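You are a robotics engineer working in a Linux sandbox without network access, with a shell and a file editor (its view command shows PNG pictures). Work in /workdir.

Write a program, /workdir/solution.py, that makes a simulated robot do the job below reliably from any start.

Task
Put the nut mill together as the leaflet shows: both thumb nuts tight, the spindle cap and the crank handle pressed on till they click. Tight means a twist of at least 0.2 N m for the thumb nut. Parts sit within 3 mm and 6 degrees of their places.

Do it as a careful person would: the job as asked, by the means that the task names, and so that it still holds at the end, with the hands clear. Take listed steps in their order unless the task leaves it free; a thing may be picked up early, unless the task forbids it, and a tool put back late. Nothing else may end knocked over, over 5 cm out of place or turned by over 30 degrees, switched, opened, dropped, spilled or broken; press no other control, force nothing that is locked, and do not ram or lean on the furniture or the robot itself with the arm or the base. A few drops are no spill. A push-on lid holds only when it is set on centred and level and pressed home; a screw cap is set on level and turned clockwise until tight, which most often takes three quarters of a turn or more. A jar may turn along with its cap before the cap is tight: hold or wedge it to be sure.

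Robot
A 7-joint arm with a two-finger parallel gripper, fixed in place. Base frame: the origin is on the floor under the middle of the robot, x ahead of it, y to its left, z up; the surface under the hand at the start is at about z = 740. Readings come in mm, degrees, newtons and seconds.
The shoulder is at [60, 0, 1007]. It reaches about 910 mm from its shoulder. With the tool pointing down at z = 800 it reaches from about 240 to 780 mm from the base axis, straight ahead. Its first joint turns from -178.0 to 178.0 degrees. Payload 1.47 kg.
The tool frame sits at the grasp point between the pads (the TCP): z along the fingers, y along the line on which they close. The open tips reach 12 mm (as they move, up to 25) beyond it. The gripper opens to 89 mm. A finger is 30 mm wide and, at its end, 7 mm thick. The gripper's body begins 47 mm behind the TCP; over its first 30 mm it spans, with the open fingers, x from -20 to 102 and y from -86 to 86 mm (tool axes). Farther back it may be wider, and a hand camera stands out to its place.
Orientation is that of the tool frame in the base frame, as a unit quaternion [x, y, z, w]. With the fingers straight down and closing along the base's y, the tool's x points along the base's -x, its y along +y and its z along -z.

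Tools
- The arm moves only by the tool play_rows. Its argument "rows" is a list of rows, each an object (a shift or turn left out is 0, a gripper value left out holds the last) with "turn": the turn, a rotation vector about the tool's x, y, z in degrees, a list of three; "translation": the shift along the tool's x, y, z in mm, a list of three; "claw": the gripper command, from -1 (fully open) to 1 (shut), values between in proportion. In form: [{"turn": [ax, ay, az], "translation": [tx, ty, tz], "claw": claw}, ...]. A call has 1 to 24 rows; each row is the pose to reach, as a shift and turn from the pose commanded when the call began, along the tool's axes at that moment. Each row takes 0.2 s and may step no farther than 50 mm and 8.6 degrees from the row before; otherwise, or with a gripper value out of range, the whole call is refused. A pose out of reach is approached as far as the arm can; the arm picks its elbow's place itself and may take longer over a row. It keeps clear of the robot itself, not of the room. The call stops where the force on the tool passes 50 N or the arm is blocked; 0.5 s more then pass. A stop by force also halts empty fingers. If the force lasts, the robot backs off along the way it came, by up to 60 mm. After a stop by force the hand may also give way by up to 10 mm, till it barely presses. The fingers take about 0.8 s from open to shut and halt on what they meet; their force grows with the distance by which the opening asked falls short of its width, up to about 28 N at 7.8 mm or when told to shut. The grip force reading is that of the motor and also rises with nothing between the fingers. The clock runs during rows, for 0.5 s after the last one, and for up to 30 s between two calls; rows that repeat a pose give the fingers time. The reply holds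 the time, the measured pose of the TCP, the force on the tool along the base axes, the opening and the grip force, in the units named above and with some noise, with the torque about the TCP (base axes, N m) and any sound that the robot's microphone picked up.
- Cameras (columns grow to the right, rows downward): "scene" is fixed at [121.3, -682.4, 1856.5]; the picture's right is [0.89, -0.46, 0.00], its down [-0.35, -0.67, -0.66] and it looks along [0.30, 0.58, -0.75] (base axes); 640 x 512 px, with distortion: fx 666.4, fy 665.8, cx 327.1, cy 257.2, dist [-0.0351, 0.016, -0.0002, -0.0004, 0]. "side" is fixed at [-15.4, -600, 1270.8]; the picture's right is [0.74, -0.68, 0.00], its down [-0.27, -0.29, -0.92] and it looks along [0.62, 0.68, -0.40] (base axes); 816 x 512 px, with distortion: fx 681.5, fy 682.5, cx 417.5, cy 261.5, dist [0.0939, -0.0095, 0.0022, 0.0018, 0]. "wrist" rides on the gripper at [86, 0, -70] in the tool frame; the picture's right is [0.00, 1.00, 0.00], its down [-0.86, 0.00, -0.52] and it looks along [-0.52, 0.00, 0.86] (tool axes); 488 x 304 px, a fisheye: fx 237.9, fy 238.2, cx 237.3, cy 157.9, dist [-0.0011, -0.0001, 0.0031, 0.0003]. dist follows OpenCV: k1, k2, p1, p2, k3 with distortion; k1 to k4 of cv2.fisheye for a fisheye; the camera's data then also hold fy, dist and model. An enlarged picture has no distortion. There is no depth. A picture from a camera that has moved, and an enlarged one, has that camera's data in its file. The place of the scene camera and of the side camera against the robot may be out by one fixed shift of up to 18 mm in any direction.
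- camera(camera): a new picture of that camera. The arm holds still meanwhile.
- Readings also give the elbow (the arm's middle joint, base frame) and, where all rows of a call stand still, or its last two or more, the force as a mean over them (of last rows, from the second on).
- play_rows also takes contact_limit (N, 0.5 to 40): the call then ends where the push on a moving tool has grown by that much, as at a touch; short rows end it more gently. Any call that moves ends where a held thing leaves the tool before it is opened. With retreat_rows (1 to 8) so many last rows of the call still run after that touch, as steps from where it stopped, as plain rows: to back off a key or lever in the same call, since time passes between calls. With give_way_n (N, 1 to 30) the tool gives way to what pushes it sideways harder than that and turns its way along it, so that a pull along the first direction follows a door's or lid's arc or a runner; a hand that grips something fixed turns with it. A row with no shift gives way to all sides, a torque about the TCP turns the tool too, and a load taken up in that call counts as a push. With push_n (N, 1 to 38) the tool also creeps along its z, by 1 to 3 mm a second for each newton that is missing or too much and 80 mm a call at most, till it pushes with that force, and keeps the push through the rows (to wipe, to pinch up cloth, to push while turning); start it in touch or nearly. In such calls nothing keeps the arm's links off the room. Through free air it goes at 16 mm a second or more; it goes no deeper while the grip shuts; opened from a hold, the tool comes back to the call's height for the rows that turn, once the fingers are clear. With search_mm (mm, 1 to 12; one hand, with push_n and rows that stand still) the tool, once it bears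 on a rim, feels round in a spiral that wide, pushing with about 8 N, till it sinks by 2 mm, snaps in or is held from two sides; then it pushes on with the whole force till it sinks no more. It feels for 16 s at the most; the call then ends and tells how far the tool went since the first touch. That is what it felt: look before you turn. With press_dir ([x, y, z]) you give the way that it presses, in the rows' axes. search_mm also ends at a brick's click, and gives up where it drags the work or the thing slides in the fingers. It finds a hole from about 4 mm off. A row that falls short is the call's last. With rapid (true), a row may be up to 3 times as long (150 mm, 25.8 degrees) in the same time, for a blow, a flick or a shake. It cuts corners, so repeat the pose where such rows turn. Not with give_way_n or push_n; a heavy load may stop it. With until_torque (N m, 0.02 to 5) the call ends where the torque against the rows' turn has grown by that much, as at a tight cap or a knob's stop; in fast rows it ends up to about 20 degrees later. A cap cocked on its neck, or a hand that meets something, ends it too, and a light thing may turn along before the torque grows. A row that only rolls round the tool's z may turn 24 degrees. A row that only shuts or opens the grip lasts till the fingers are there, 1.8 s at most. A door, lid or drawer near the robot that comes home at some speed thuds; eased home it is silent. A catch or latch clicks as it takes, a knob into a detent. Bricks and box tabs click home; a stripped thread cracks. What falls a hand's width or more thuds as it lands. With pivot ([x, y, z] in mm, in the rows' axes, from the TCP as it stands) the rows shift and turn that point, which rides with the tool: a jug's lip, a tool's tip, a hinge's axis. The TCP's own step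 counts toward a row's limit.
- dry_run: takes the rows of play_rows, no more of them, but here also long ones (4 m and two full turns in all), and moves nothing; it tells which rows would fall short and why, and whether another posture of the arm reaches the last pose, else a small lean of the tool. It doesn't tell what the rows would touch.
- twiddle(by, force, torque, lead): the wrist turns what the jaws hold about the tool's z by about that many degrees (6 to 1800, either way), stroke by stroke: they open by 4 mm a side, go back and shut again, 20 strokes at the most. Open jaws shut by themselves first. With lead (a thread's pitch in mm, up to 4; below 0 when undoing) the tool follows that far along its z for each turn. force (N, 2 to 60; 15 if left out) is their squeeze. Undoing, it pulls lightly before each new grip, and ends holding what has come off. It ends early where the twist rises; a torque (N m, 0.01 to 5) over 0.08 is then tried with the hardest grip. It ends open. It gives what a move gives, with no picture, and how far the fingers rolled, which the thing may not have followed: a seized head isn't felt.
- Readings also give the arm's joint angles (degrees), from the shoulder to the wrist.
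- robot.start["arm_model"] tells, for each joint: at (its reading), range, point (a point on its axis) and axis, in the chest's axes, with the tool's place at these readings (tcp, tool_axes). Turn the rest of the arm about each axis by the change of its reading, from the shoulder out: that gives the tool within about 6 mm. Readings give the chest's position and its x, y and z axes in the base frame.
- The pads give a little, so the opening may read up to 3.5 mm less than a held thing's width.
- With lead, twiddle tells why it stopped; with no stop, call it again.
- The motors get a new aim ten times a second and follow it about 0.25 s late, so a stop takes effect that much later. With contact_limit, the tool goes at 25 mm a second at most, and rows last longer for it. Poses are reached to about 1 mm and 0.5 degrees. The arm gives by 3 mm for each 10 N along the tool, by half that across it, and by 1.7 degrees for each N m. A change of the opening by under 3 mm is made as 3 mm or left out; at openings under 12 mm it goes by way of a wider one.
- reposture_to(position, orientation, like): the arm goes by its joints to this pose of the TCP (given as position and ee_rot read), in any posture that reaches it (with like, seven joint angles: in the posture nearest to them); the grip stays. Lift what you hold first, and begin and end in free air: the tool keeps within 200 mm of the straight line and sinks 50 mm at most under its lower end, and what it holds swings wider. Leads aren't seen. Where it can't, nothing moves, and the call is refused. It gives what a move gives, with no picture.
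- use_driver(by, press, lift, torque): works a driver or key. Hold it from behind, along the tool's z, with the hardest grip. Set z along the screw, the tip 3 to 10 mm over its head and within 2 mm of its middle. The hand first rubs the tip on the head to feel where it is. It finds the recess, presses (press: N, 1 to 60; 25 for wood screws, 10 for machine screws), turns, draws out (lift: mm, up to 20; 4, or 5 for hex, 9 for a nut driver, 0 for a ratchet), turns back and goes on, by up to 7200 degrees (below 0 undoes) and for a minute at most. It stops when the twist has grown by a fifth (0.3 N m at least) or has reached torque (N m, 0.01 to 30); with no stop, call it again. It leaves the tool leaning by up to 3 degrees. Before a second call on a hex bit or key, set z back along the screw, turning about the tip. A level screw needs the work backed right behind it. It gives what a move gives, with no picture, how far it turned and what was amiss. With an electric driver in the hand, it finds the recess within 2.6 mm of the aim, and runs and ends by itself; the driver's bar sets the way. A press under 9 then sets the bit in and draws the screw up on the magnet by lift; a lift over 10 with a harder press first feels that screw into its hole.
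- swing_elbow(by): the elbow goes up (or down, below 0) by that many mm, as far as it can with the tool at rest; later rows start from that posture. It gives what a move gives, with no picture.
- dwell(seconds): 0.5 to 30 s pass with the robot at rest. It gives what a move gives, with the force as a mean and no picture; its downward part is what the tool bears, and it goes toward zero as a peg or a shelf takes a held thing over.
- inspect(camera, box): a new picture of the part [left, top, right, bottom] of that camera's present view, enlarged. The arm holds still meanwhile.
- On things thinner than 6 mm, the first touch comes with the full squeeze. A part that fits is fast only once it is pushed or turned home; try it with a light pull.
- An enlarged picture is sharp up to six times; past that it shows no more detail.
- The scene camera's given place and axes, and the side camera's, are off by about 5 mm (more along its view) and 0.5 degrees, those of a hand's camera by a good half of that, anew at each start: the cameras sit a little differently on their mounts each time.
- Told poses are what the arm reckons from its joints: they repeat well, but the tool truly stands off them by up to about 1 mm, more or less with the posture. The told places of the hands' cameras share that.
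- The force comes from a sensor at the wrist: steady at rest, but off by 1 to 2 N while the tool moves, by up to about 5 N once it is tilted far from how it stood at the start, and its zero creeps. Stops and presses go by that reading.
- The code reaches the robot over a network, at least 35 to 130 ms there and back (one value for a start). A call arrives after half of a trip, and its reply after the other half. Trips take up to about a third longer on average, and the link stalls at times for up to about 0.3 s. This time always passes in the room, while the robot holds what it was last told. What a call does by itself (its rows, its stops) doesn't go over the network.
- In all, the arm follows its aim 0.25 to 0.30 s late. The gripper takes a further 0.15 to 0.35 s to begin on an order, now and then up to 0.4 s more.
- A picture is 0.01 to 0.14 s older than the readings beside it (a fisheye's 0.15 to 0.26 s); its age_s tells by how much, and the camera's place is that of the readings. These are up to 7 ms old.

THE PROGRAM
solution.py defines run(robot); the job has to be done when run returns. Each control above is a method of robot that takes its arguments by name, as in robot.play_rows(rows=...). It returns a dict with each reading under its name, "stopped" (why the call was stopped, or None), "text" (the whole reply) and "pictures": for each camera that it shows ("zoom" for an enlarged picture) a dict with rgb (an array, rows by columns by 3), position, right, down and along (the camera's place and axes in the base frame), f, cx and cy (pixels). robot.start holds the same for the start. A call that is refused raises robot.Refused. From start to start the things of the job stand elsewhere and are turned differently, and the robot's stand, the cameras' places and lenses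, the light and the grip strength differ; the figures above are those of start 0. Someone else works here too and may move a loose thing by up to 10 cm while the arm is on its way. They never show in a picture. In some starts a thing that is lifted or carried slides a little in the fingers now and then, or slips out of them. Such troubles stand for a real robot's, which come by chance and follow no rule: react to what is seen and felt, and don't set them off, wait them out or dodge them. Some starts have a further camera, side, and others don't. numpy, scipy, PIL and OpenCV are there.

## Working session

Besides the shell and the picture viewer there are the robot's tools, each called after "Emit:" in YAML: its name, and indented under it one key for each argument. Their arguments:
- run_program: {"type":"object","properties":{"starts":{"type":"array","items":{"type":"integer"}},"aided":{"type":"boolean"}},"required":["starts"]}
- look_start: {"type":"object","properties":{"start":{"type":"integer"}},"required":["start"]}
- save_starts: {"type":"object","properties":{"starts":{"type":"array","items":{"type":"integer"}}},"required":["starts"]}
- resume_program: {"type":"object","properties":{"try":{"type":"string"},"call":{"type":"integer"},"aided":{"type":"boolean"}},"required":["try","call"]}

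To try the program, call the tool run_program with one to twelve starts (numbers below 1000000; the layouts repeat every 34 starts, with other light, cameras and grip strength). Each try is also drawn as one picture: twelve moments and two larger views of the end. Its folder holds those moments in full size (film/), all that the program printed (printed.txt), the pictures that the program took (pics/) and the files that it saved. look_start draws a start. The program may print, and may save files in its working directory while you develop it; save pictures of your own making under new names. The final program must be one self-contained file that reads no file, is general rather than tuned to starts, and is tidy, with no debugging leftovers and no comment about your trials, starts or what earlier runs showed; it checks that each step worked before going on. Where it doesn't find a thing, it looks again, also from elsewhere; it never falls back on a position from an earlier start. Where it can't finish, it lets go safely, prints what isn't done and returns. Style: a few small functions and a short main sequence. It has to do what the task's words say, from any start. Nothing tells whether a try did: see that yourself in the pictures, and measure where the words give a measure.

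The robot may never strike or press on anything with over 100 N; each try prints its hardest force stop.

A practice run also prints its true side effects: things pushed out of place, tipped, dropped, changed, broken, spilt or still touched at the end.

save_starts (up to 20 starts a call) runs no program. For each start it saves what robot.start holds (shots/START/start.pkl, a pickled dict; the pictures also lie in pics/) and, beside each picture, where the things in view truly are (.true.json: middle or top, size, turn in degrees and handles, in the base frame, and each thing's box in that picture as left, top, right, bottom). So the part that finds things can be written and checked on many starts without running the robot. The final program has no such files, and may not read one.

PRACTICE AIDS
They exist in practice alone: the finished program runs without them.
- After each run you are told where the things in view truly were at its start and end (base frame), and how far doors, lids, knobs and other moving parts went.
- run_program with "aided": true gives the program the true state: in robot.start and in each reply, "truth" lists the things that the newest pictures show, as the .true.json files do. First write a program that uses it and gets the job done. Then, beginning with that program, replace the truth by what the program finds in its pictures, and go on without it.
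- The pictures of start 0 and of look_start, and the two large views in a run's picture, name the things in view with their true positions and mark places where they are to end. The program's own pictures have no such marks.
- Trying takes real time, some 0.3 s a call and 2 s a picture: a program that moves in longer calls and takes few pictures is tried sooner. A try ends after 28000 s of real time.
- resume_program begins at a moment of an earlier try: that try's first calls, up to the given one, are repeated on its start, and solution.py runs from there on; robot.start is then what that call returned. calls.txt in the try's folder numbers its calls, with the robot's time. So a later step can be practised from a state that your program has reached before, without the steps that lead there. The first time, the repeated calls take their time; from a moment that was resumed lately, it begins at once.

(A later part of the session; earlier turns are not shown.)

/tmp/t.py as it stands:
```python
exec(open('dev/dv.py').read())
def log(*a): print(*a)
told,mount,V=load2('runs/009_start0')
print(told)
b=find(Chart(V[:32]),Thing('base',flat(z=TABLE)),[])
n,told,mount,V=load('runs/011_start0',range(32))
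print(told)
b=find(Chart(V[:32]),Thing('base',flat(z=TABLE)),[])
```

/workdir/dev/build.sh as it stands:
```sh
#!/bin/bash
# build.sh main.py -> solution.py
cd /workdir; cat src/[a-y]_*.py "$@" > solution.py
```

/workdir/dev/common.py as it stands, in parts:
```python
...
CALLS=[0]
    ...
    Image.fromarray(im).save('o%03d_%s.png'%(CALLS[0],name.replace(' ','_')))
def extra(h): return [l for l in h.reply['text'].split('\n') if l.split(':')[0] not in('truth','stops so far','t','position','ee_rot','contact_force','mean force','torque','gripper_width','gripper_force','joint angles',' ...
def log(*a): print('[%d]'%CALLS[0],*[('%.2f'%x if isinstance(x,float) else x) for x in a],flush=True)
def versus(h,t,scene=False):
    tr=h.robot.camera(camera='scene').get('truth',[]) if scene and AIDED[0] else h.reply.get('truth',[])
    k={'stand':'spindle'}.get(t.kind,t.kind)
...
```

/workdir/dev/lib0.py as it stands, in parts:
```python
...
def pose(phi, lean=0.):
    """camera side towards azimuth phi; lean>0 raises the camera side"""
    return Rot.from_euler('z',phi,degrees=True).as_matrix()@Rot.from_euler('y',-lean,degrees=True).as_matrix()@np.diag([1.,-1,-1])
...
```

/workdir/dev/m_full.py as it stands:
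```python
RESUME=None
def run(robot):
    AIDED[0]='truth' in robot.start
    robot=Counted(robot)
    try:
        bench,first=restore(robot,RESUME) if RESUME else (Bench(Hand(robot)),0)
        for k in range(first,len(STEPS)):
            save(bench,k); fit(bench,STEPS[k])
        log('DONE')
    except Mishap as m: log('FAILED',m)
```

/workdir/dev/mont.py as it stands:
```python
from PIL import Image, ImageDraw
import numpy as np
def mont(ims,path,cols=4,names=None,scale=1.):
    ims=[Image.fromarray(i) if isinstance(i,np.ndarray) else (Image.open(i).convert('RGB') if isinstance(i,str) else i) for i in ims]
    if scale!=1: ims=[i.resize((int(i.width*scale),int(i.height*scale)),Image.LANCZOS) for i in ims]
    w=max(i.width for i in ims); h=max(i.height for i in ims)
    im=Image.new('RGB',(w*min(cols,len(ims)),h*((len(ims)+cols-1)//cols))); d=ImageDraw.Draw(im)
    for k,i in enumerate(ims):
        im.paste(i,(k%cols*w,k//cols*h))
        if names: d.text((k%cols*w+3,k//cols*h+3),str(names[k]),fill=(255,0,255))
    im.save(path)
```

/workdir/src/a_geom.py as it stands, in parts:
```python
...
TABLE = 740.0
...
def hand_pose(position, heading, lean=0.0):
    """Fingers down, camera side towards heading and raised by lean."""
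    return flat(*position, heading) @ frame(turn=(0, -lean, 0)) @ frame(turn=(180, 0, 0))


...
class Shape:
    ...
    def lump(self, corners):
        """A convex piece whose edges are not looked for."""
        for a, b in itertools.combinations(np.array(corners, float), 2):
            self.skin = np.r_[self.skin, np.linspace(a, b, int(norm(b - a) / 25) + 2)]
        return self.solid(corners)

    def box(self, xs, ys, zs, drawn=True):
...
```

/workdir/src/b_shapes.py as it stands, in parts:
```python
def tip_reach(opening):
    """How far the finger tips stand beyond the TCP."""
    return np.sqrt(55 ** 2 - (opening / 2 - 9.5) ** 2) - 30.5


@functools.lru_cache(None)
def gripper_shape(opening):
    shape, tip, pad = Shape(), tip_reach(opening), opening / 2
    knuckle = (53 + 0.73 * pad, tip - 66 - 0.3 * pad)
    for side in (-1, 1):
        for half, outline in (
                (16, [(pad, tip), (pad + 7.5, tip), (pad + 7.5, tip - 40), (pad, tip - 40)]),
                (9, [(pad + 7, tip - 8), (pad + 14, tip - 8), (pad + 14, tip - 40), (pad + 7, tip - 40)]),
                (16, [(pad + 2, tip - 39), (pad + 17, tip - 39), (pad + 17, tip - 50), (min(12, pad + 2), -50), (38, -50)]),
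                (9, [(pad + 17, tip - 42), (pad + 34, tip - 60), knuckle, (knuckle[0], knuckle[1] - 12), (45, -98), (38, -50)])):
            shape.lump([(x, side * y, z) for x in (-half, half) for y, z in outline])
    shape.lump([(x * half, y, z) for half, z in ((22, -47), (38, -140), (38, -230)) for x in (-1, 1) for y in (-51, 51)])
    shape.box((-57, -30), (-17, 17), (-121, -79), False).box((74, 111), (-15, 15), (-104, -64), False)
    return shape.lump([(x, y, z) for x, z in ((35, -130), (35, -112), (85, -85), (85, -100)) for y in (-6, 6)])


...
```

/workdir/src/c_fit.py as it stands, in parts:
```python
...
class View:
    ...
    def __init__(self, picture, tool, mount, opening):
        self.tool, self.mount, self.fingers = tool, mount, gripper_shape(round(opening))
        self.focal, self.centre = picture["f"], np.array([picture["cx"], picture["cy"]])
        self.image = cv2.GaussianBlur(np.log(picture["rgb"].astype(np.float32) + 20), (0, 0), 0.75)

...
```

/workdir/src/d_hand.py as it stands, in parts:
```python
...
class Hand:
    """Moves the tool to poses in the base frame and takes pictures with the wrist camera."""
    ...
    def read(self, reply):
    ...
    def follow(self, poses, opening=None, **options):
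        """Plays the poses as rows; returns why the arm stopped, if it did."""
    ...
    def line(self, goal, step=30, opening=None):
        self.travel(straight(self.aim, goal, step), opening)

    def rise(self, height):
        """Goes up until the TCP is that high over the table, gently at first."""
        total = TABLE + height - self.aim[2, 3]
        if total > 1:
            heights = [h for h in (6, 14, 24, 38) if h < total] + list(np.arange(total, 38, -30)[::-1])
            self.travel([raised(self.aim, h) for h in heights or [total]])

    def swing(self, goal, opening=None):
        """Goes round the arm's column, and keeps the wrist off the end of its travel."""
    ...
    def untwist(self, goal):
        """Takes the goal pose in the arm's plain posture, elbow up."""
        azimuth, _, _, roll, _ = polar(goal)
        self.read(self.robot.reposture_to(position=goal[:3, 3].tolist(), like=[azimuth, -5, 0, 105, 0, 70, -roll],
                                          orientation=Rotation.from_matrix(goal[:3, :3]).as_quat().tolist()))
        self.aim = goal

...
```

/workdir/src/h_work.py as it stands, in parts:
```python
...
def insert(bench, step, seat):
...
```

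```bash
cd /workdir; python3 - <<'E'
s=open('src/b_shapes.py').read()
s=s.replace('def gripper_shape(opening):','def gripper_shape(opening, with_camera=True):')
s=s.replace('''    shape.box((-57, -30), (-17, 17), (-121, -79), False).box((74, 111), (-15, 15), (-104, -64), False)
    return shape.lump([(x, y, z) for x, z in ((35, -130), (35, -112), (85, -85), (85, -100)) for y in (-6, 6)])
''','''    if with_camera:
        shape.box((-57, -30), (-17, 17), (-121, -79), False).box((74, 111), (-15, 15), (-104, -64), False)
        shape.lump([(x, y, z) for x, z in ((35, -130), (35, -112), (85, -85), (85, -100)) for y in (-6, 6)])
    return shape
''')
open('src/b_shapes.py','w').write(s)
s=open('src/c_fit.py').read()
s=s.replace('gripper_shape(round(opening))','gripper_shape(round(opening), False)')
open('src/c_fit.py','w').write(s)
E
python3 /tmp/t.py | grep find;  dev/build.sh dev/common.py dev/m_full.py
```

```text
find base [0.57 0.32 0.28] [514.97 129.04 740.  ] -91
find base [0.53 0.27 0.18] [517.97 125.   740.  ] -91
```

Emit:
run_program:
  starts: [0,4,6]
  aided: true

```text
start 0: the program ran to its end; ended at 300 s after 200 calls; force stops 0; side effects: mill spindle is still touched; picture: runs/012_start0/film.png
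truly, at the start (base frame, mm): nut mill base middle [516.0, 129.0, 825.0], turned -91.0 degrees; meal cup middle [450.0, 320.0, 764.0], turned -72.0 degrees; mill deck middle [675.0, 301.0, 750.0], turned -90.0 degrees; burr ring middle [389.0, 82.0, 754.0], turned -139.0 degrees; burr spindle middle [718.0, 194.0, 813.0], turned -88.0 degrees; feed auger middle [547.0, -166.0, 756.0], turned -84.0 degrees; copper hopper middle [736.0, -177.0, 766.0], turned -127.0 degrees; spacer sleeve middle [658.0, -84.0, 777.0], turned -66.0 degrees; spacer sleeve middle [726.0, -26.0, 777.0], turned -116.0 degrees; mill bridge middle [673.0, 80.0, 744.0], turned -85.0 degrees; blue thrust collar middle [452.0, -71.0, 746.0], turned 178.0 degrees; red setting ring middle [602.0, -61.0, 745.0], turned 143.0 degrees; mill crank middle [530.0, -25.0, 756.0], turned 83.0 degrees; thumb nut middle [424.0, -23.0, 747.0], turned 171.0 degrees; thumb nut middle [385.0, 150.0, 747.0], turned 12.0 degrees; spindle cap middle [673.0, -25.0, 749.0], turned 26.0 degrees
truly, at the end (base frame, mm): nut mill base middle [516.0, 129.0, 825.0], turned -91.0 degrees; meal cup middle [505.0, 130.0, 776.0], turned -91.0 degrees; mill deck middle [515.0, 129.0, 816.0], turned -91.0 degrees; burr ring middle [516.0, 129.0, 826.0], turned -140.0 degrees; burr spindle middle [515.0, 126.0, 910.0], turned -30.0 degrees; feed auger middle [547.0, -166.0, 756.0], turned -84.0 degrees; copper hopper middle [736.0, -177.0, 766.0], turned -127.0 degrees; spacer sleeve middle [658.0, -84.0, 777.0], turned -66.0 degrees; spacer sleeve middle [726.0, -26.0, 777.0], turned -116.0 degrees; mill bridge middle [673.0, 80.0, 744.0], turned -85.0 degrees; blue thrust collar middle [452.0, -71.0, 746.0], turned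 178.0 degrees; red setting ring middle [602.0, -61.0, 745.0], turned 143.0 degrees; mill crank middle [530.0, -25.0, 756.0], turned 83.0 degrees; thumb nut middle [424.0, -23.0, 747.0], turned 171.0 degrees; thumb nut middle [385.0, 150.0, 747.0], turned 12.0 degrees; spindle cap middle [673.0, -25.0, 749.0], turned 26.0 degrees
0.3 0.5 0. ] t0
[163]    see spindle 0.57 0.80 d [-0.06 -0.03 -0.29] turn [-0.03  0.18 -0.  ] err [-0.3  1.6  2.2] t1
[166]       feel False left [ 0.58 -0.46  0.15] f [ 0.11 -0.05 -1.32] 9.40
[168]       feel False left [-0.22 -0.16  0.45] f [-0.09 -0.22 -0.83] 9.40
[169]       > ["stopped in row 5: the force on the tool changed by as much as was asked; the commanded pose now lies on the row's line, as far along as the tool got"] [0.  0.  0.3] 9.40
[170]       feel True left [-0.32 -0.26  7.35] f [0.16 0.27 0.4 ] 9.40
[170]    lowered to 5.85
[171]    see spindle 0.55 0.63 d [ 1.42  0.09 -1.1 ] turn [-0.06 -0.02  0.  ] err [0.9 3.8 3. ] t1
[171]    gap 6.97
[173]       feel False left [-0.1  -0.9  -0.23] f [ 0.03 -0.23 -1.73] 9.40
[175]    see base 0.71 0.84 d [ 0.01  0.07 -0.  ] turn [0.   0.   0.01] err [0.3 0.5 0. ] t0
[176]    see spindle 0.57 0.77 d [-0.94 -0.13  0.42] turn [ 0.02  0.14 -0.  ] err [1.  2.5 3.3] t2
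[179]       feel False left [-0.03 -0.62  0.24] f [ 0.03 -0.13 -1.5 ] 9.40
[181]       feel False left [-0.13 -0.42  1.34] f [0.36 0.17 2.11] 9.40
[182]       > ["stopped in row 7: the force on the tool changed by as much as was asked; the commanded pose now lies on the row's line, as far along as the tool got"] [0.1 0.2 1.3] 9.40
[183]       feel True left [-0.23 -0.92  8.34] f [0.36 0.35 0.58] 9.40
[183]    lowered to 6.87
[184]    see spindle 0.54 0.61 d [ 1.53  0.31 -2.17] turn [-0.28  0.4   0.  ] err [1.7 4.9 5.1] t2
[184]    gap 9.08
[186]       feel False left [-0.7  -1.   -0.32] f [ 0.07  0.01 -1.62] 9.40
[188]    see base 0.70 0.84 d [-0.15 -0.45 -0.  ] turn [0.   0.   0.08] err [-0.1  0.5  0. ] t0
[189]    see spindle 0.58 0.77 d [-1.08 -0.29  1.65] turn [ 0.23 -0.34 -0.  ] err [0.7 2.6 3.9] t2
[192]       feel False left [-0.75 -1.13 -0.43] f [ 0.05 -0.1  -1.35] 9.40
[194]       feel False left [ 0.05 -0.63  1.47] f [-0.44  0.01  3.12] 9.40
[195]       > ["stopped in row 6: the force on the tool changed by as much as was asked; the commanded pose now lies on the row's line, as far along as the tool got"] [0.1 0.6 0.7] 9.40
[196]       feel True left [ 0.15 -1.13  8.47] f [0.09 0.6  0.67] 9.40
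[196]    lowered to 7.01
[197]    see spindle 0.57 0.71 d [ 1.41  0.02 -1.02] turn [ 0.03 -0.11 -0.  ] err [2.  4.4 4.1] t2
[197]    gap 8.07
[199]       feel False left [-0.8   0.2  -0.03] f [ 0.25 -0.38 -1.57] 9.40
[200] MISHAP the spindle does not go in True TRUE [  3.   -0.9 103. ] tilt 2 yaw 61.0
[200] FAILED the spindle does not go in

start 4: the program ran to its end; ended at 330 s after 226 calls; force stops 0; side effects: mill spindle is still touched; picture: runs/012_start4/film.png
truly, at the start (base frame, mm): nut mill base middle [530.0, 60.0, 825.0], turned -90.0 degrees; meal cup middle [345.0, 183.0, 764.0], turned -33.0 degrees; mill deck middle [664.0, 256.0, 750.0], turned -100.0 degrees; burr ring middle [374.0, -23.0, 754.0], turned 45.0 degrees; burr spindle middle [715.0, 89.0, 813.0], turned -90.0 degrees; feed auger middle [677.0, -121.0, 756.0], turned 55.0 degrees; copper hopper middle [731.0, -224.0, 766.0], turned -127.0 degrees; spacer sleeve middle [692.0, -33.0, 777.0], turned -78.0 degrees; spacer sleeve middle [736.0, -121.0, 777.0], turned -71.0 degrees; mill bridge middle [651.0, 73.0, 744.0], turned -93.0 degrees; blue thrust collar middle [449.0, -212.0, 746.0], turned 92.0 degrees; red setting ring middle [291.0, -185.0, 745.0], turned -60.0 degrees; mill crank middle [614.0, -178.0, 756.0], turned -1.0 degrees; thumb nut middle [500.0, 250.0, 747.0], turned -51.0 degrees; thumb nut middle [565.0, -46.0, 747.0], turned 149.0 degrees; spindle cap middle [491.0, -243.0, 749.0], turned -22.0 degrees
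truly, at the end (base frame, mm): nut mill base middle [530.0, 60.0, 825.0], turned -90.0 degrees; meal cup middle [518.0, 60.0, 776.0], turned -89.0 degrees; mill deck middle [529.0, 60.0, 816.0], turned -90.0 degrees; burr ring middle [529.0, 60.0, 826.0], turned 90.0 degrees; burr spindle middle [528.0, 60.0, 913.0], turned -85.0 degrees; feed auger middle [677.0, -121.0, 756.0], turned 55.0 degrees; copper hopper middle [731.0, -224.0, 766.0], turned -127.0 degrees; spacer sleeve middle [692.0, -33.0, 777.0], turned -78.0 degrees; spacer sleeve middle [736.0, -121.0, 777.0], turned -71.0 degrees; mill bridge middle [651.0, 73.0, 744.0], turned -93.0 degrees; blue thrust collar middle [449.0, -212.0, 746.0], turned 92.0 degrees; red setting ring middle [291.0, -185.0, 745.0], turned -60.0 degrees; mill crank middle [614.0, -178.0, 756.0], turned -1.0 degrees; thumb nut middle [500.0, 250.0, 747.0], turned -51.0 degrees; thumb nut middle [565.0, -46.0, 747.0], turned 149.0 degrees; spindle cap middle [491.0, -243.0, 749.0], turned -22.0 degrees
e 0.55 0.82 d [-0.13  0.15 -0.78] turn [-0.05  0.49  0.  ] err [-0.2 -0.3 -0.1] t0
[192]       feel False left [-0.07 -0.4   0.16] f [-0.54  0.32 -1.49] 10.00
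[194]       feel False left [ 0.13 -0.   -0.14] f [-0.7   0.32 -1.6 ] 10.00
[195]       > ["stopped in row 6: the force on the tool changed by as much as was asked; the commanded pose now lies on the row's line, as far along as the tool got"] [-0.6  0.5  0.5] 10.00
[196]       feel True left [0.03 0.3  5.86] f [-0.28  0.27  0.08] 10.00
[196]    lowered to 4.36
[197]    see spindle 0.60 0.79 d [ 0.41  0.26 -0.08] turn [-0.12  0.1   0.  ] err [ 1.8 -0.7  0.4] t0
[197]    gap 4.44
[199]       feel False left [-0.6   0.3  -0.26] f [-0.66  0.52 -1.7 ] 10.00
[201]    see base 0.61 0.78 d [-1.08  0.38 -0.01] turn [0.   0.   0.22] err [-0.2 -0.6  0. ] t0
[202]    see spindle 0.54 0.83 d [-1.9  -0.02 -0.25] turn [0.01 0.87 0.  ] err [-0.1 -1.2  0.6] t0
[205]       feel False left [-0.22  0.31  0.16] f [-0.68  0.72 -1.33] 10.00
[207]       feel False left [-0.82  0.61 -0.34] f [-0.47  0.54 -1.42] 10.00
[208]       > ["stopped in row 7: the force on the tool changed by as much as was asked; the commanded pose now lies on the row's line, as far along as the tool got"] [-0.7  0.2  0.2] 10.00
[209]       feel True left [0.08 0.31 6.06] f [-0.59  0.35  0.13] 10.00
[209]    lowered to 4.56
[210]    see spindle 0.60 0.77 d [ 1.49 -0.15 -0.2 ] turn [ 0.12 -0.41 -0.  ] err [ 2.  -0.7  0.8] t0
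[210]    gap 4.80
[212]       feel False left [-0.5  0.1 -0.1] f [-0.63  0.59 -1.5 ] 10.00
[214]    see base 0.63 0.81 d [0.37 0.07 0.01] turn [ 0.    0.   -0.08] err [ 0.2 -0.7  0. ] t0
[215]    see spindle 0.53 0.82 d [-2.09 -0.16  0.74] turn [ 0.06  0.88 -0.  ] err [ 0.3 -0.5  1.1] t0
[218]       feel False left [-0.2  -0.31  0.02] f [-0.68  0.55 -1.29] 10.00
[220]       feel False left [-0.3  -0.41  0.32] f [-0.61  0.52 -1.27] 10.00
[221]       > ["stopped in row 6: the force on the tool changed by as much as was asked; the commanded pose now lies on the row's line, as far along as the tool got"] [-0.5  0.8  0.5] 10.00
[222]       feel True left [-0.    0.29  6.32] f [-0.34  0.38  0.43] 10.00
[222]    lowered to 4.81
[223]    see spindle 0.60 0.80 d [ 1.29  0.24 -0.09] turn [-0.1 -0.4 -0. ] err [ 2.3 -0.8  0.9] t0
[223]    gap 4.95
[225]       feel False left [-1.5   0.6  -0.55] f [-0.57  0.82 -1.42] 10.00
[226] MISHAP the spindle does not go in True TRUE [ -0.  -2. 106.] tilt 1 yaw 5.0
[226] FAILED the spindle does not go in

start 6: the program ran to its end; ended at 237 s after 197 calls; force stops 0; side effects: none; picture: runs/012_start6/film.png
truly, at the start (base frame, mm): nut mill base middle [593.0, 10.0, 825.0], turned -97.0 degrees; meal cup middle [575.0, 258.0, 764.0], turned -91.0 degrees; mill deck middle [738.0, 246.0, 750.0], turned -98.0 degrees; burr ring middle [700.0, -121.0, 754.0], turned 103.0 degrees; burr spindle middle [668.0, 135.0, 813.0], turned -127.0 degrees; feed auger middle [619.0, -107.0, 756.0], turned -162.0 degrees; copper hopper middle [784.0, -219.0, 766.0], turned -150.0 degrees; spacer sleeve middle [779.0, -6.0, 777.0], turned -72.0 degrees; spacer sleeve middle [696.0, -34.0, 777.0], turned -73.0 degrees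; mill bridge middle [758.0, 98.0, 744.0], turned -71.0 degrees; blue thrust collar middle [461.0, 149.0, 746.0], turned -179.0 degrees; red setting ring middle [491.0, -207.0, 745.0], turned -174.0 degrees; mill crank middle [470.0, 5.0, 756.0], turned -57.0 degrees; thumb nut middle [390.0, 110.0, 747.0], turned 11.0 degrees; thumb nut middle [571.0, 125.0, 747.0], turned 152.0 degrees; spindle cap middle [587.0, -190.0, 749.0], turned -35.0 degrees
truly, at the end (base frame, mm): nut mill base middle [593.0, 10.0, 825.0], turned -97.0 degrees; meal cup middle [580.0, 12.0, 776.0], turned -97.0 degrees; mill deck middle [738.0, 246.0, 750.0], turned -98.0 degrees; burr ring middle [700.0, -121.0, 754.0], turned 103.0 degrees; burr spindle middle [668.0, 135.0, 813.0], turned -127.0 degrees; feed auger middle [619.0, -107.0, 756.0], turned -162.0 degrees; copper hopper middle [784.0, -219.0, 766.0], turned -150.0 degrees; spacer sleeve middle [779.0, -6.0, 777.0], turned -72.0 degrees; spacer sleeve middle [696.0, -34.0, 777.0], turned -73.0 degrees; mill bridge middle [758.0, 98.0, 744.0], turned -71.0 degrees; blue thrust collar middle [461.0, 149.0, 746.0], turned -179.0 degrees; red setting ring middle [491.0, -207.0, 745.0], turned -174.0 degrees; mill crank middle [470.0, 5.0, 756.0], turned -57.0 degrees; thumb nut middle [390.0, 110.0, 747.0], turned 11.0 degrees; thumb nut middle [571.0, 125.0, 747.0], turned 152.0 degrees; spindle cap middle [587.0, -190.0, 749.0], turned -35.0 degrees
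ve [ 0.79  0.05 -0.  ] [779.  -5. 740.] 0
[60] find auger [0.59 0.32 0.26] [ 620. -106.  740.] 0
[60] find crank [ 0.52  0.17 -0.19] [453.    33.73 740.  ] -58
[60] find handle [0.65 0.35 0.33] [ 698. -188.  740.] 0
[60] find cap [0.74 0.44 0.4 ] [ 588. -190.  740.] 0
[60] mount [ 84.9   -0.62 -71.86] [-24.22 -24.47  87.7 ]
[60] === step 0 t 71.20
[60] plan cup 2.82 [ 25.58 600.01 798.99  64.12  -0.  ] [  1.72 550.63 808.99  81.18   0.  ]
[62]    see cup 0.71 0.54 d [ 0.01 -0.31 -0.  ] turn [-0.   -0.   -0.06] err [-1.1  1.   0. ] t0
[64]    see cup 0.67 0.62 d [-0.51 -0.4  -0.  ] turn [ 0.   -0.    0.06] err [-1.5  0.5  0. ] t0
[67]       feel False left [ 0.1  -0.15  1.41] f [ 0.28 -0.46  3.17] 22.40
[68]    see cup 0.69 0.80 d [ 0.39 -0.02  0.  ] turn [ 0.   -0.   -0.16] err [-1.5  0.9  0. ] t0
[69]    grasped 4.80 [ 0.39 -0.01  2.53]
[72]    see cup 0.70 0.84 d [ 0.27 -0.72 -1.47] turn [-0.25 -0.63  0.  ] err [-1.9  1.8  0.7] t0
[73]    see base 0.70 0.93 d [-0.08 -0.44  0.  ] turn [-0.   -0.   -0.05] err [0.6 1.1 0. ] t0
[75]    see base 0.67 0.92 d [ 0.17 -0.12  0.  ] turn [-0.    0.   -0.05] err [0.5 1.3 0. ] t0
[76]    see cup 0.68 0.78 d [-0.12  0.09  0.33] turn [0.14 0.02 0.04] err [-1.4  1.6  0.7] t1
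[79]       feel False left [-0.01 -0.13  0.24] f [ 0.38  0.25 -0.25] 4.80
[81]       feel False left [-0.31  0.27  0.14] f [ 0.26  0.11 -0.32] 4.80
[82]       > ["stopped in row 8: the force on the tool changed by as much as was asked; the commanded pose now lies on the row's line, as far along as the tool got"] [0.2 0.3 0.6] 4.80
[83]       feel True left [-0.21 -0.23  4.44] f [0.36 0.4  0.99] 4.80
[83]    lowered to 3.06
[84]    see cup 0.83 0.90 d [ 3.28 -0.05 -0.01] turn [-0.22  0.13 -0.13] err [-1.1  4.4  1.1] t1
[84]    gap 3.12
[85]       > ['stopped in row 8: the held thing left the tool; the commanded pose is now the measured one'] [0.1 0.3 0.3] 0.00
[86]       feel True left [  0.    -1.3  -31.28] f [0.2  0.28 0.36] 0.00
[88]    see base 0.66 0.94 d [0.25 0.18 0.01] turn [-0.    0.    0.17] err [0.7 1.5 0. ] t0
[89]    see cup 0.24 0.56 d [6.2  0.26 0.9 ] turn [-0.34  3.07  0.22] err [-1.5  7.6 73.2] t0
[89]    see cup 0.31 0.60 d [-2.83 -0.19 22.55] turn [ -0.1  -15.92   0.07] err [-2.8 -1.  51.4] t0
[90] MISHAP the cup is not seen in the fingers False TRUE [-0.4 -2.1 12. ] tilt 0 yaw 0.0
[104] find cup [ 0.07 -0.06] None None
[152] find cup [0.12 0.03] None None
[197] find cup [ 0.02 -0.03] None None
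[197] FAILED the cup cannot be found
```

```bash
cd /workdir; python3 - <<'E'
s=open('dev/common.py').read()
s=s.replace("def log(*a): print('[%d]'%CALLS[0],*[('%.2f'%x if isinstance(x,float) else x) for x in a],flush=True)",
"""def log(*a):
    with open('log.txt','a') as f: print('[%d]'%CALLS[0],*[('%.2f'%x if isinstance(x,float) else x) for x in a],file=f)
    if a[0] in ('DONE','FAILED'): print(*a)""")
s=s.replace("and not l.startswith('joints allow')]","and not l.startswith('joints allow') and 'changed by as much as was asked' not in l]")
open('dev/common.py','w').write(s)
E
grep -v "stopped in row" runs/012_start0/printed.txt | sed -n 17,80p | cut -c1-150;  grep -h "SEAT\|gap\|mount" runs/012_start4/printed.txt
```

```text
[60] find crank [ 0.54  0.29 -0.15] [526. -58. 740.] 83
[60] find handle [0.58 0.4  0.39] [471. -20. 740.] 0
[60] find cap [0.68 0.29 0.27] [674. -25. 740.] 0
[60] mount [ 86.75  -2.42 -70.98] [-24.32 -24.39  87.69]
[60] === step 0 t 72.70
[60] plan cup 2.82 [ 36.56 520.73 798.99  71.51   0.  ] [ 15.4  491.13 808.99  73.8    0.  ]
[62]    see cup 0.75 0.64 d [-0.09 -0.73 -0.  ] turn [ 0.    0.   -0.23] err [-1.   0.1 -0. ] t0
[64]    see cup 0.72 0.68 d [ 0.28 -1.13 -0.  ] turn [ 0.   -0.   -0.07] err [-2.2 -0.   0. ] t0
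[67]       feel False left [ 0.41 -0.08  1.31] f [-0.93 -0.72  3.66] 22.00
[68]    see cup 0.76 0.86 d [ 0.1  -0.12 -0.  ] turn [ 0.   -0.    0.19] err [-2.3  0.1  0. ] t0
[69]    grasped 4.90 [ 0.   -0.3   2.14]
[72]    see cup 0.78 0.81 d [ 0.12  0.2  -0.18] turn [0.74 0.19 0.49] err [-1.4  0.3  0. ] t0
[73]    see base 0.68 0.92 d [ 0.08 -0.61  0.  ] turn [ 0.   -0.    0.09] err [0.9 0.9 0. ] t0
[75]    see base 0.62 0.86 d [ 0.01  0.06 -0.  ] turn [-0.    0.   -0.08] err [0.9 0.9 0. ] t0
[76]    see cup 0.77 0.82 d [0.09 0.11 0.23] turn [0.12 0.12 0.22] err [-1.4  1.   0.9] t1
[79]       feel False left [0.14 0.11 0.18] f [-0.01 -0.39 -0.36] 4.90
[81]       feel False left [0.24 0.31 0.18] f [-0.03 -0.35 -0.31] 4.90
[83]       feel True left [ 0.14 -0.09  2.38] f [-0.33 -0.24  0.91] 4.90
[83]    lowered to 0.92
[84]    see cup 0.82 0.90 d [ 0.72  0.81 -0.76] turn [0.88 0.4  0.1 ] err [-1.   0.9 -0.3] t0
[84]    gap 1.66
[87]       feel True left [-2.2   0.17  0.5 ] f [-0.49 -0.31 -0.61] 4.90
[90]    see cup 0.81 0.67 d [ 0.76 -1.73 -1.84] turn [ 0.58 -0.93  0.07] err [-0.7  0.9 -0.1] t0
[91] SEAT cup True [-0.79 -1.69  1.86] TRUE [-0.8 -0.  12. ] tilt 0 yaw 0.0
[91] === step 1 t 146.10
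[91] plan deck 4.45 [ 24.05 740.44 769.64  20.53   0.  ] [ 14.11 533.01 833.64  30.11   0.  ]
[93]    see deck 0.73 0.78 d [-0.48 -0.17  0.  ] turn [-0.  -0.   0.1] err [ 0.7  0.6 -0. ] t0
[95]    see deck 0.69 0.89 d [ 0.59  0.14 -0.  ] turn [-0.    0.   -0.13] err [ 1.2  0.9 -0. ] t0
[98]       feel False left [ 0.68 -0.66  0.96] f [-0.01 -0.36  0.3 ] 67.20
[99]    see deck 0.68 0.88 d [-0.17  0.1   0.  ] turn [-0.   0.  -0.1] err [ 1.2  0.7 -0. ] t0
[100]    grasped 53.90 [-0.17 -0.28  0.54]
[103]    see deck 0.77 0.91 d [ 0.22 -0.26 -0.12] turn [-0.53 -0.06  0.19] err [0.4 0.9 0.6] t0
[104]    see base 0.73 0.88 d [-0.56  0.64  0.  ] turn [-0.    0.   -0.87] err [1.  0.1 0. ] t0
[106]    see base 0.73 0.92 d [ 0.43 -1.03 -0.  ] turn [ 0.  -0.   0.9] err [0.6 1.1 0. ] t0
[107]    see deck 0.75 0.90 d [-0.07  0.03  4.68] turn [ 0.01  0.11 -0.06] err [0.4 1.1 0.8] t1
[110]       feel False left [-0.19 -0.36  0.44] f [-0.04 -0.23 -3.89] 53.90
[112]       feel False left [-0.19 -0.06  0.34] f [-0.05 -0.16 -3.79] 53.90
[114]       feel False left [ 0.21 -0.26  3.24] f [ 0.22 -0.35  1.94] 53.90
[114]    lowered to 1.74
[115]    see deck 0.70 0.89 d [-0.34  0.07  0.16] turn [-0.01 -0.14 -0.02] err [ 0.7  0.4 -0.4] t0
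[115]    gap 1.58
[118]    see deck 0.73 0.83 d [-1.49  0.15 -0.35] turn [-0.08  0.23 -0.  ] err [ 0.6 -0.  -1.6] t0
[119] SEAT deck True [-1.16  0.95  0.35] TRUE [ 0. -1. 66.] tilt 0 yaw 0.0
[119] === step 2 t 188.60
[119] plan burr ring 6.42 [ 11.91 398.25 780.06  33.09   0.  ] [ 14.14 532.72 850.06  30.11   0.  ]
[121]    see burr ring 0.64 0.81 d [ 0.03 -0.07 -0.  ] turn [-0. -0.  0.] err [ 0.7  0.3 -0. ] t0
[123]    see burr ring 0.65 0.88 d [ 0.57 -0.28 -0.  ] turn [ 0. -0. -0.] err [ 0.9  0.8 -0. ] t0
[126]       feel False left [-0.16  0.45  0.74] f [-0.07 -0.19  0.37] 57.70
[127]    see burr ring 0.66 0.90 d [ 0.08 -0.08 -0.  ] turn [-0. -0. -0.] err [ 0.9  1.  -0. ] t0
[128]    grasped 44.10 [-0.01 -0.2   0.46]
[131]    see burr ring 0.66 0.96 d [-0.51 -0.15  0.46] turn [-0.32  0.18 -0.  ] err [ 1.   0.7 -0.4] t0
[132]    see base 0.67 0.83 d [-0.42  0.96  0.  ] turn [-0.    0.    0.12] err [0.9 0.1 0. ] t0
[134]    see base 0.66 0.81 d [ 0.01 -0.97 -0.  ] turn [-0.   -0.   -0.15] err [0.3 0.8 0. ] t0
[135]    see burr ring 0.68 0.94 d [ 0.09  0.08 -0.09] turn [-0.07 -0.12  0.  ] err [ 0.7  0.4 -0.7] t0
[138]       feel False left [-0.46  0.    1.13] f [ 0.13 -0.12 -1.24] 44.10
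[140]       feel False left [-0.36 -0.1   0.93] f [-0.05 -0.05 -1.41] 44.10
[142]       feel True left [0.14 0.1  3.13] f [-0.22 -0.06  0.26] 44.10
[142]    lowered to 1.63
[143]    see burr ring 0.75 0.97 d [ 0.15 -0.14 -0.17] turn [ 0.12  0.23 -0.  ] err [ 0.6  1.  -0.2] t0
[143]    gap 1.80
[146]    see burr ring 0.83 0.90 d [ 0.37  0.39 -2.22] turn [ 0.27 -0.03 -0.  ] err [0.8 0.8 0.2] t0
[147] SEAT burr ring True [ 0.52 -0.02  2.22] TRUE [ 0. -0. 72.] tilt 0 yaw -49.0
[147] === step 3 t 226.20
[147] plan spindle 1.70 [ 15.17 745.42 875.32  -0.17   0.  ] [ 14.12 532.36 932.32  60.1    0.  ]
[60] mount [ 89.05   3.26 -72.01] [-24.43 -24.38  87.44]
[85]    gap 0.06
[92] SEAT cup True [ 2.69 -1.8  14.91] TRUE [-0.2 -1.  12. ] tilt 0 yaw 1.0
[141]    gap 1.44
[145] SEAT deck True [-0.86  1.09  1.07] TRUE [ 0. -1. 66.] tilt 0 yaw 0.0
[169]    gap 1.66
[173] SEAT burr ring True [-0.65 -0.33  1.37] TRUE [ 0. -1. 72.] tilt 0 yaw 179.0
[197]    gap 4.44
[210]    gap 4.80
[223]    gap 4.95
```

```bash
cd /workdir; grep -v "stopped in row" runs/012_start0/printed.txt | sed -n 81,92p | cut -c1-150; ls runs/012_start0/o1[5-9]*spindle*; python3 - <<'E'
import sys; sys.path.insert(0,'dev')
from mont import *
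import glob
fs=sorted(glob.glob('runs/012_start0/o1[5-9]*spindle*'))
mont(fs[1:7],'pics/m1.png',6,scale=1.4)
E
```

```text
[149]    see spindle 0.48 0.73 d [-0.37  0.66 -0.  ] turn [-0. -0.  0.] err [1.3 0.3 0. ] t0
[151]    see spindle 0.52 0.67 d [-0.47 -0.37  0.  ] turn [-0.  0.  0.] err [ 0.7  0.5 -0. ] t0
[154]       feel False left [-0.42 -0.25  0.08] f [ 0.01 -0.06  0.23] 24.50
[155]    see spindle 0.53 0.73 d [ 0.03  0.07 -0.  ] turn [-0.  0.  0.] err [ 0.8  0.5 -0. ] t0
[156]    grasped 9.40 [ 0.04 -0.11  0.25]
[159]    see spindle 0.48 0.76 d [ 0.21 -0.6  -1.72] turn [-0.13  0.86 -0.  ] err [-0.8  0.7  1.8] t1
[160]    see base 0.65 0.84 d [-0.71  0.13 -0.  ] turn [ 0.   -0.   -0.08] err [0.2 0.1 0. ] t0
[162]    see base 0.70 0.84 d [ 0.39 -0.06  0.01] turn [ 0.   -0.    0.01] err [0.3 0.5 0. ] t0
[163]    see spindle 0.57 0.80 d [-0.06 -0.03 -0.29] turn [-0.03  0.18 -0.  ] err [-0.3  1.6  2.2] t1
[166]       feel False left [ 0.58 -0.46  0.15] f [ 0.11 -0.05 -1.32] 9.40
[168]       feel False left [-0.22 -0.16  0.45] f [-0.09 -0.22 -0.83] 9.40
[170]       feel True left [-0.32 -0.26  7.35] f [0.16 0.27 0.4 ] 9.40
runs/012_start0/o151_spindle.png
runs/012_start0/o155_spindle.png
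runs/012_start0/o159_spindle.png
runs/012_start0/o163_spindle.png
runs/012_start0/o171_spindle.png
runs/012_start0/o176_spindle.png
runs/012_start0/o184_spindle.png
runs/012_start0/o189_spindle.png
runs/012_start0/o197_spindle.png
```

View /workdir/pics/m1.png

```text
read_image /workdir/pics/m1.png failed: ret.returncode=1, ret.stderr=b'convert: the picture is 4098x683 pixels; each side may be at most 4096\n'
```

```bash
cd /workdir; python3 - <<'E'
import sys; sys.path.insert(0,'dev')
from mont import *
import glob
fs=sorted(glob.glob('runs/012_start0/o1[5-9]*spindle*'))
mont(fs[1:5],'pics/m1.png',4,scale=1.0)
E
```

```text
(no output)
```

View /workdir/pics/m1.png

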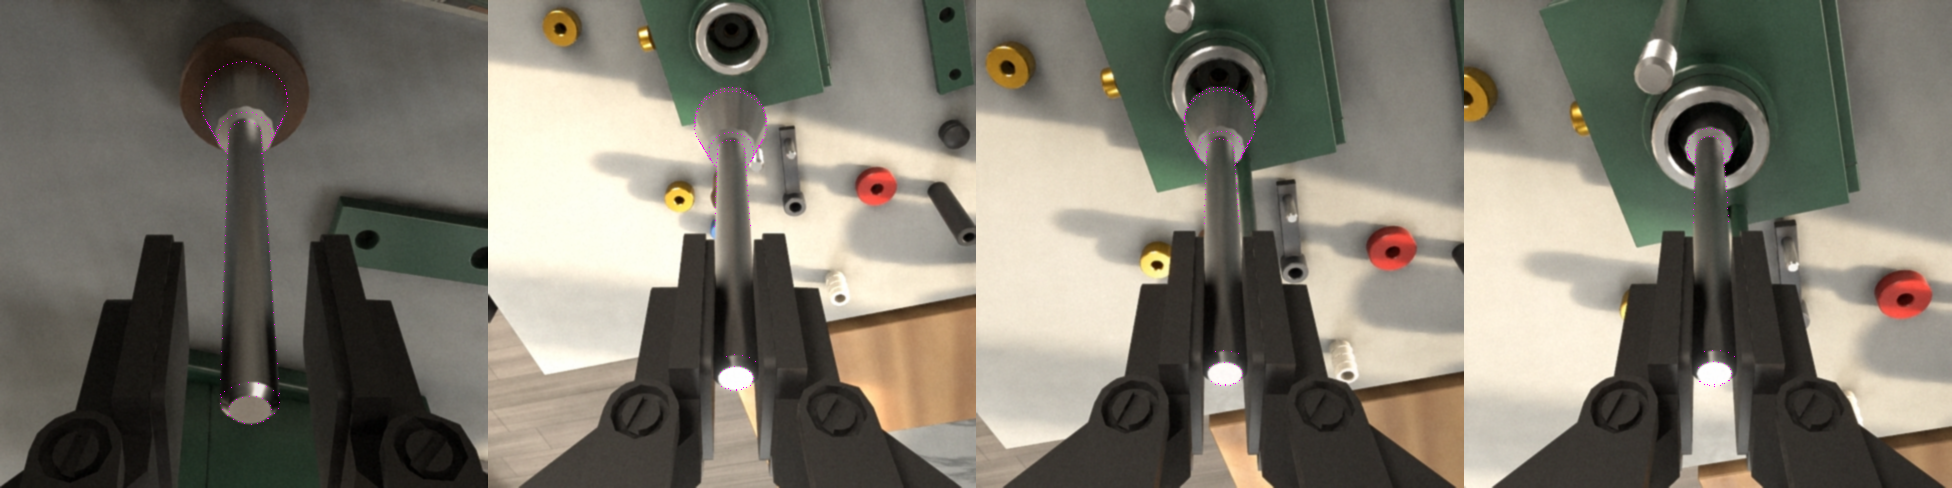

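```bash
cd /workdir; cat > dev/m_tip.py <<'E'
def run(robot):
    h=Hand(robot); h.rise(360); h.untwist(hand_pose((420,0,1080),0))
    for xy,hd in (((400,-160),0),((330,20),90),((620,200),40)):
        h.swing(hand_pose((*xy,1040),hd))
        for op in (0,15,30,50,70,89) if hd==0 else (15,):
            h.line(hand_pose((*xy,TABLE+tip_reach(op)+6),hd),opening=op); h.follow([h.aim]*3); f0=h.force[2]; out=[]
            for z in (3,2,1,0,-1,-2):
                h.follow([hand_pose((*xy,TABLE+tip_reach(op)+z),hd)]*4); out.append((round(h.pose[2,3]-TABLE-tip_reach(h.opening),1),round(h.force[2]-f0,1)))
            print(xy,op,h.opening,' '.join('%.1f:%.1f'%o for o in out))
            h.line(hand_pose((*xy,TABLE+40),hd))
        h.rise(300)
E
dev/build.sh dev/common.py dev/m_tip.py
```

```text
(no output)
```

Emit:
run_program:
  starts: [0]
  aided: true

```text
start 0: the program ran to its end; ended at 129 s after 80 calls; force stops 0; side effects: none; picture: runs/013_start0/film.png
truly, at the start (base frame, mm): nut mill base middle [516.0, 129.0, 825.0], turned -91.0 degrees; meal cup middle [450.0, 320.0, 764.0], turned -72.0 degrees; mill deck middle [675.0, 301.0, 750.0], turned -90.0 degrees; burr ring middle [389.0, 82.0, 754.0], turned -139.0 degrees; burr spindle middle [718.0, 194.0, 813.0], turned -88.0 degrees; feed auger middle [547.0, -166.0, 756.0], turned -84.0 degrees; copper hopper middle [736.0, -177.0, 766.0], turned -127.0 degrees; spacer sleeve middle [658.0, -84.0, 777.0], turned -66.0 degrees; spacer sleeve middle [726.0, -26.0, 777.0], turned -116.0 degrees; mill bridge middle [673.0, 80.0, 744.0], turned -85.0 degrees; blue thrust collar middle [452.0, -71.0, 746.0], turned 178.0 degrees; red setting ring middle [602.0, -61.0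, 745.0], turned 143.0 degrees; mill crank middle [530.0, -25.0, 756.0], turned 83.0 degrees; thumb nut middle [424.0, -23.0, 747.0], turned 171.0 degrees; thumb nut middle [385.0, 150.0, 747.0], turned 12.0 degrees; spindle cap middle [673.0, -25.0, 749.0], turned 26.0 degrees
truly, at the end (base frame, mm): nut mill base middle [516.0, 129.0, 825.0], turned -91.0 degrees; meal cup middle [450.0, 320.0, 764.0], turned -72.0 degrees; mill deck middle [675.0, 301.0, 750.0], turned -90.0 degrees; burr ring middle [389.0, 82.0, 754.0], turned -139.0 degrees; burr spindle middle [718.0, 194.0, 813.0], turned -88.0 degrees; feed auger middle [547.0, -166.0, 756.0], turned -84.0 degrees; copper hopper middle [736.0, -177.0, 766.0], turned -127.0 degrees; spacer sleeve middle [658.0, -84.0, 777.0], turned -66.0 degrees; spacer sleeve middle [726.0, -26.0, 777.0], turned -116.0 degrees; mill bridge middle [673.0, 80.0, 744.0], turned -85.0 degrees; blue thrust collar middle [452.0, -71.0, 746.0], turned 178.0 degrees; red setting ring middle [602.0, -61.0, 745.0], turned 143.0 degrees; mill crank middle [530.0, -25.0, 756.0], turned 83.0 degrees; thumb nut middle [424.0, -23.0, 747.0], turned 171.0 degrees; thumb nut middle [385.0, 150.0, 747.0], turned 12.0 degrees; spindle cap middle [673.0, -25.0, 749.0], turned 26.0 degrees
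(400, -160) 0 0.0 2.8:-0.1 1.9:-0.1 1.2:0.5 1.2:2.7 1.1:5.4 1.1:8.1
(400, -160) 15 14.7 2.7:0.1 1.9:0.2 1.3:0.9 1.2:3.0 1.2:5.6 1.2:8.3
(400, -160) 30 30.1 3.3:-0.1 2.5:-0.1 1.5:0.1 1.2:2.2 1.2:5.7 1.2:8.4
(400, -160) 50 50.4 3.0:-0.0 2.0:0.0 1.0:0.5 1.0:2.7 0.9:5.3 0.9:7.9
(400, -160) 70 70.7 3.3:0.1 2.1:0.1 1.1:0.2 0.8:2.2 0.7:5.6 0.7:8.0
(400, -160) 89 89.2 2.8:-0.2 1.8:-0.2 0.8:-0.2 0.6:2.2 0.6:5.5 0.8:8.3
(330, 20) 15 14.7 3.1:-0.1 2.2:-0.1 1.2:-0.2 1.1:2.4 1.0:6.0 1.0:9.1
(620, 200) 15 14.7 3.2:0.1 2.3:0.2 1.5:0.8 1.4:2.5 1.3:4.4 1.3:6.2
```

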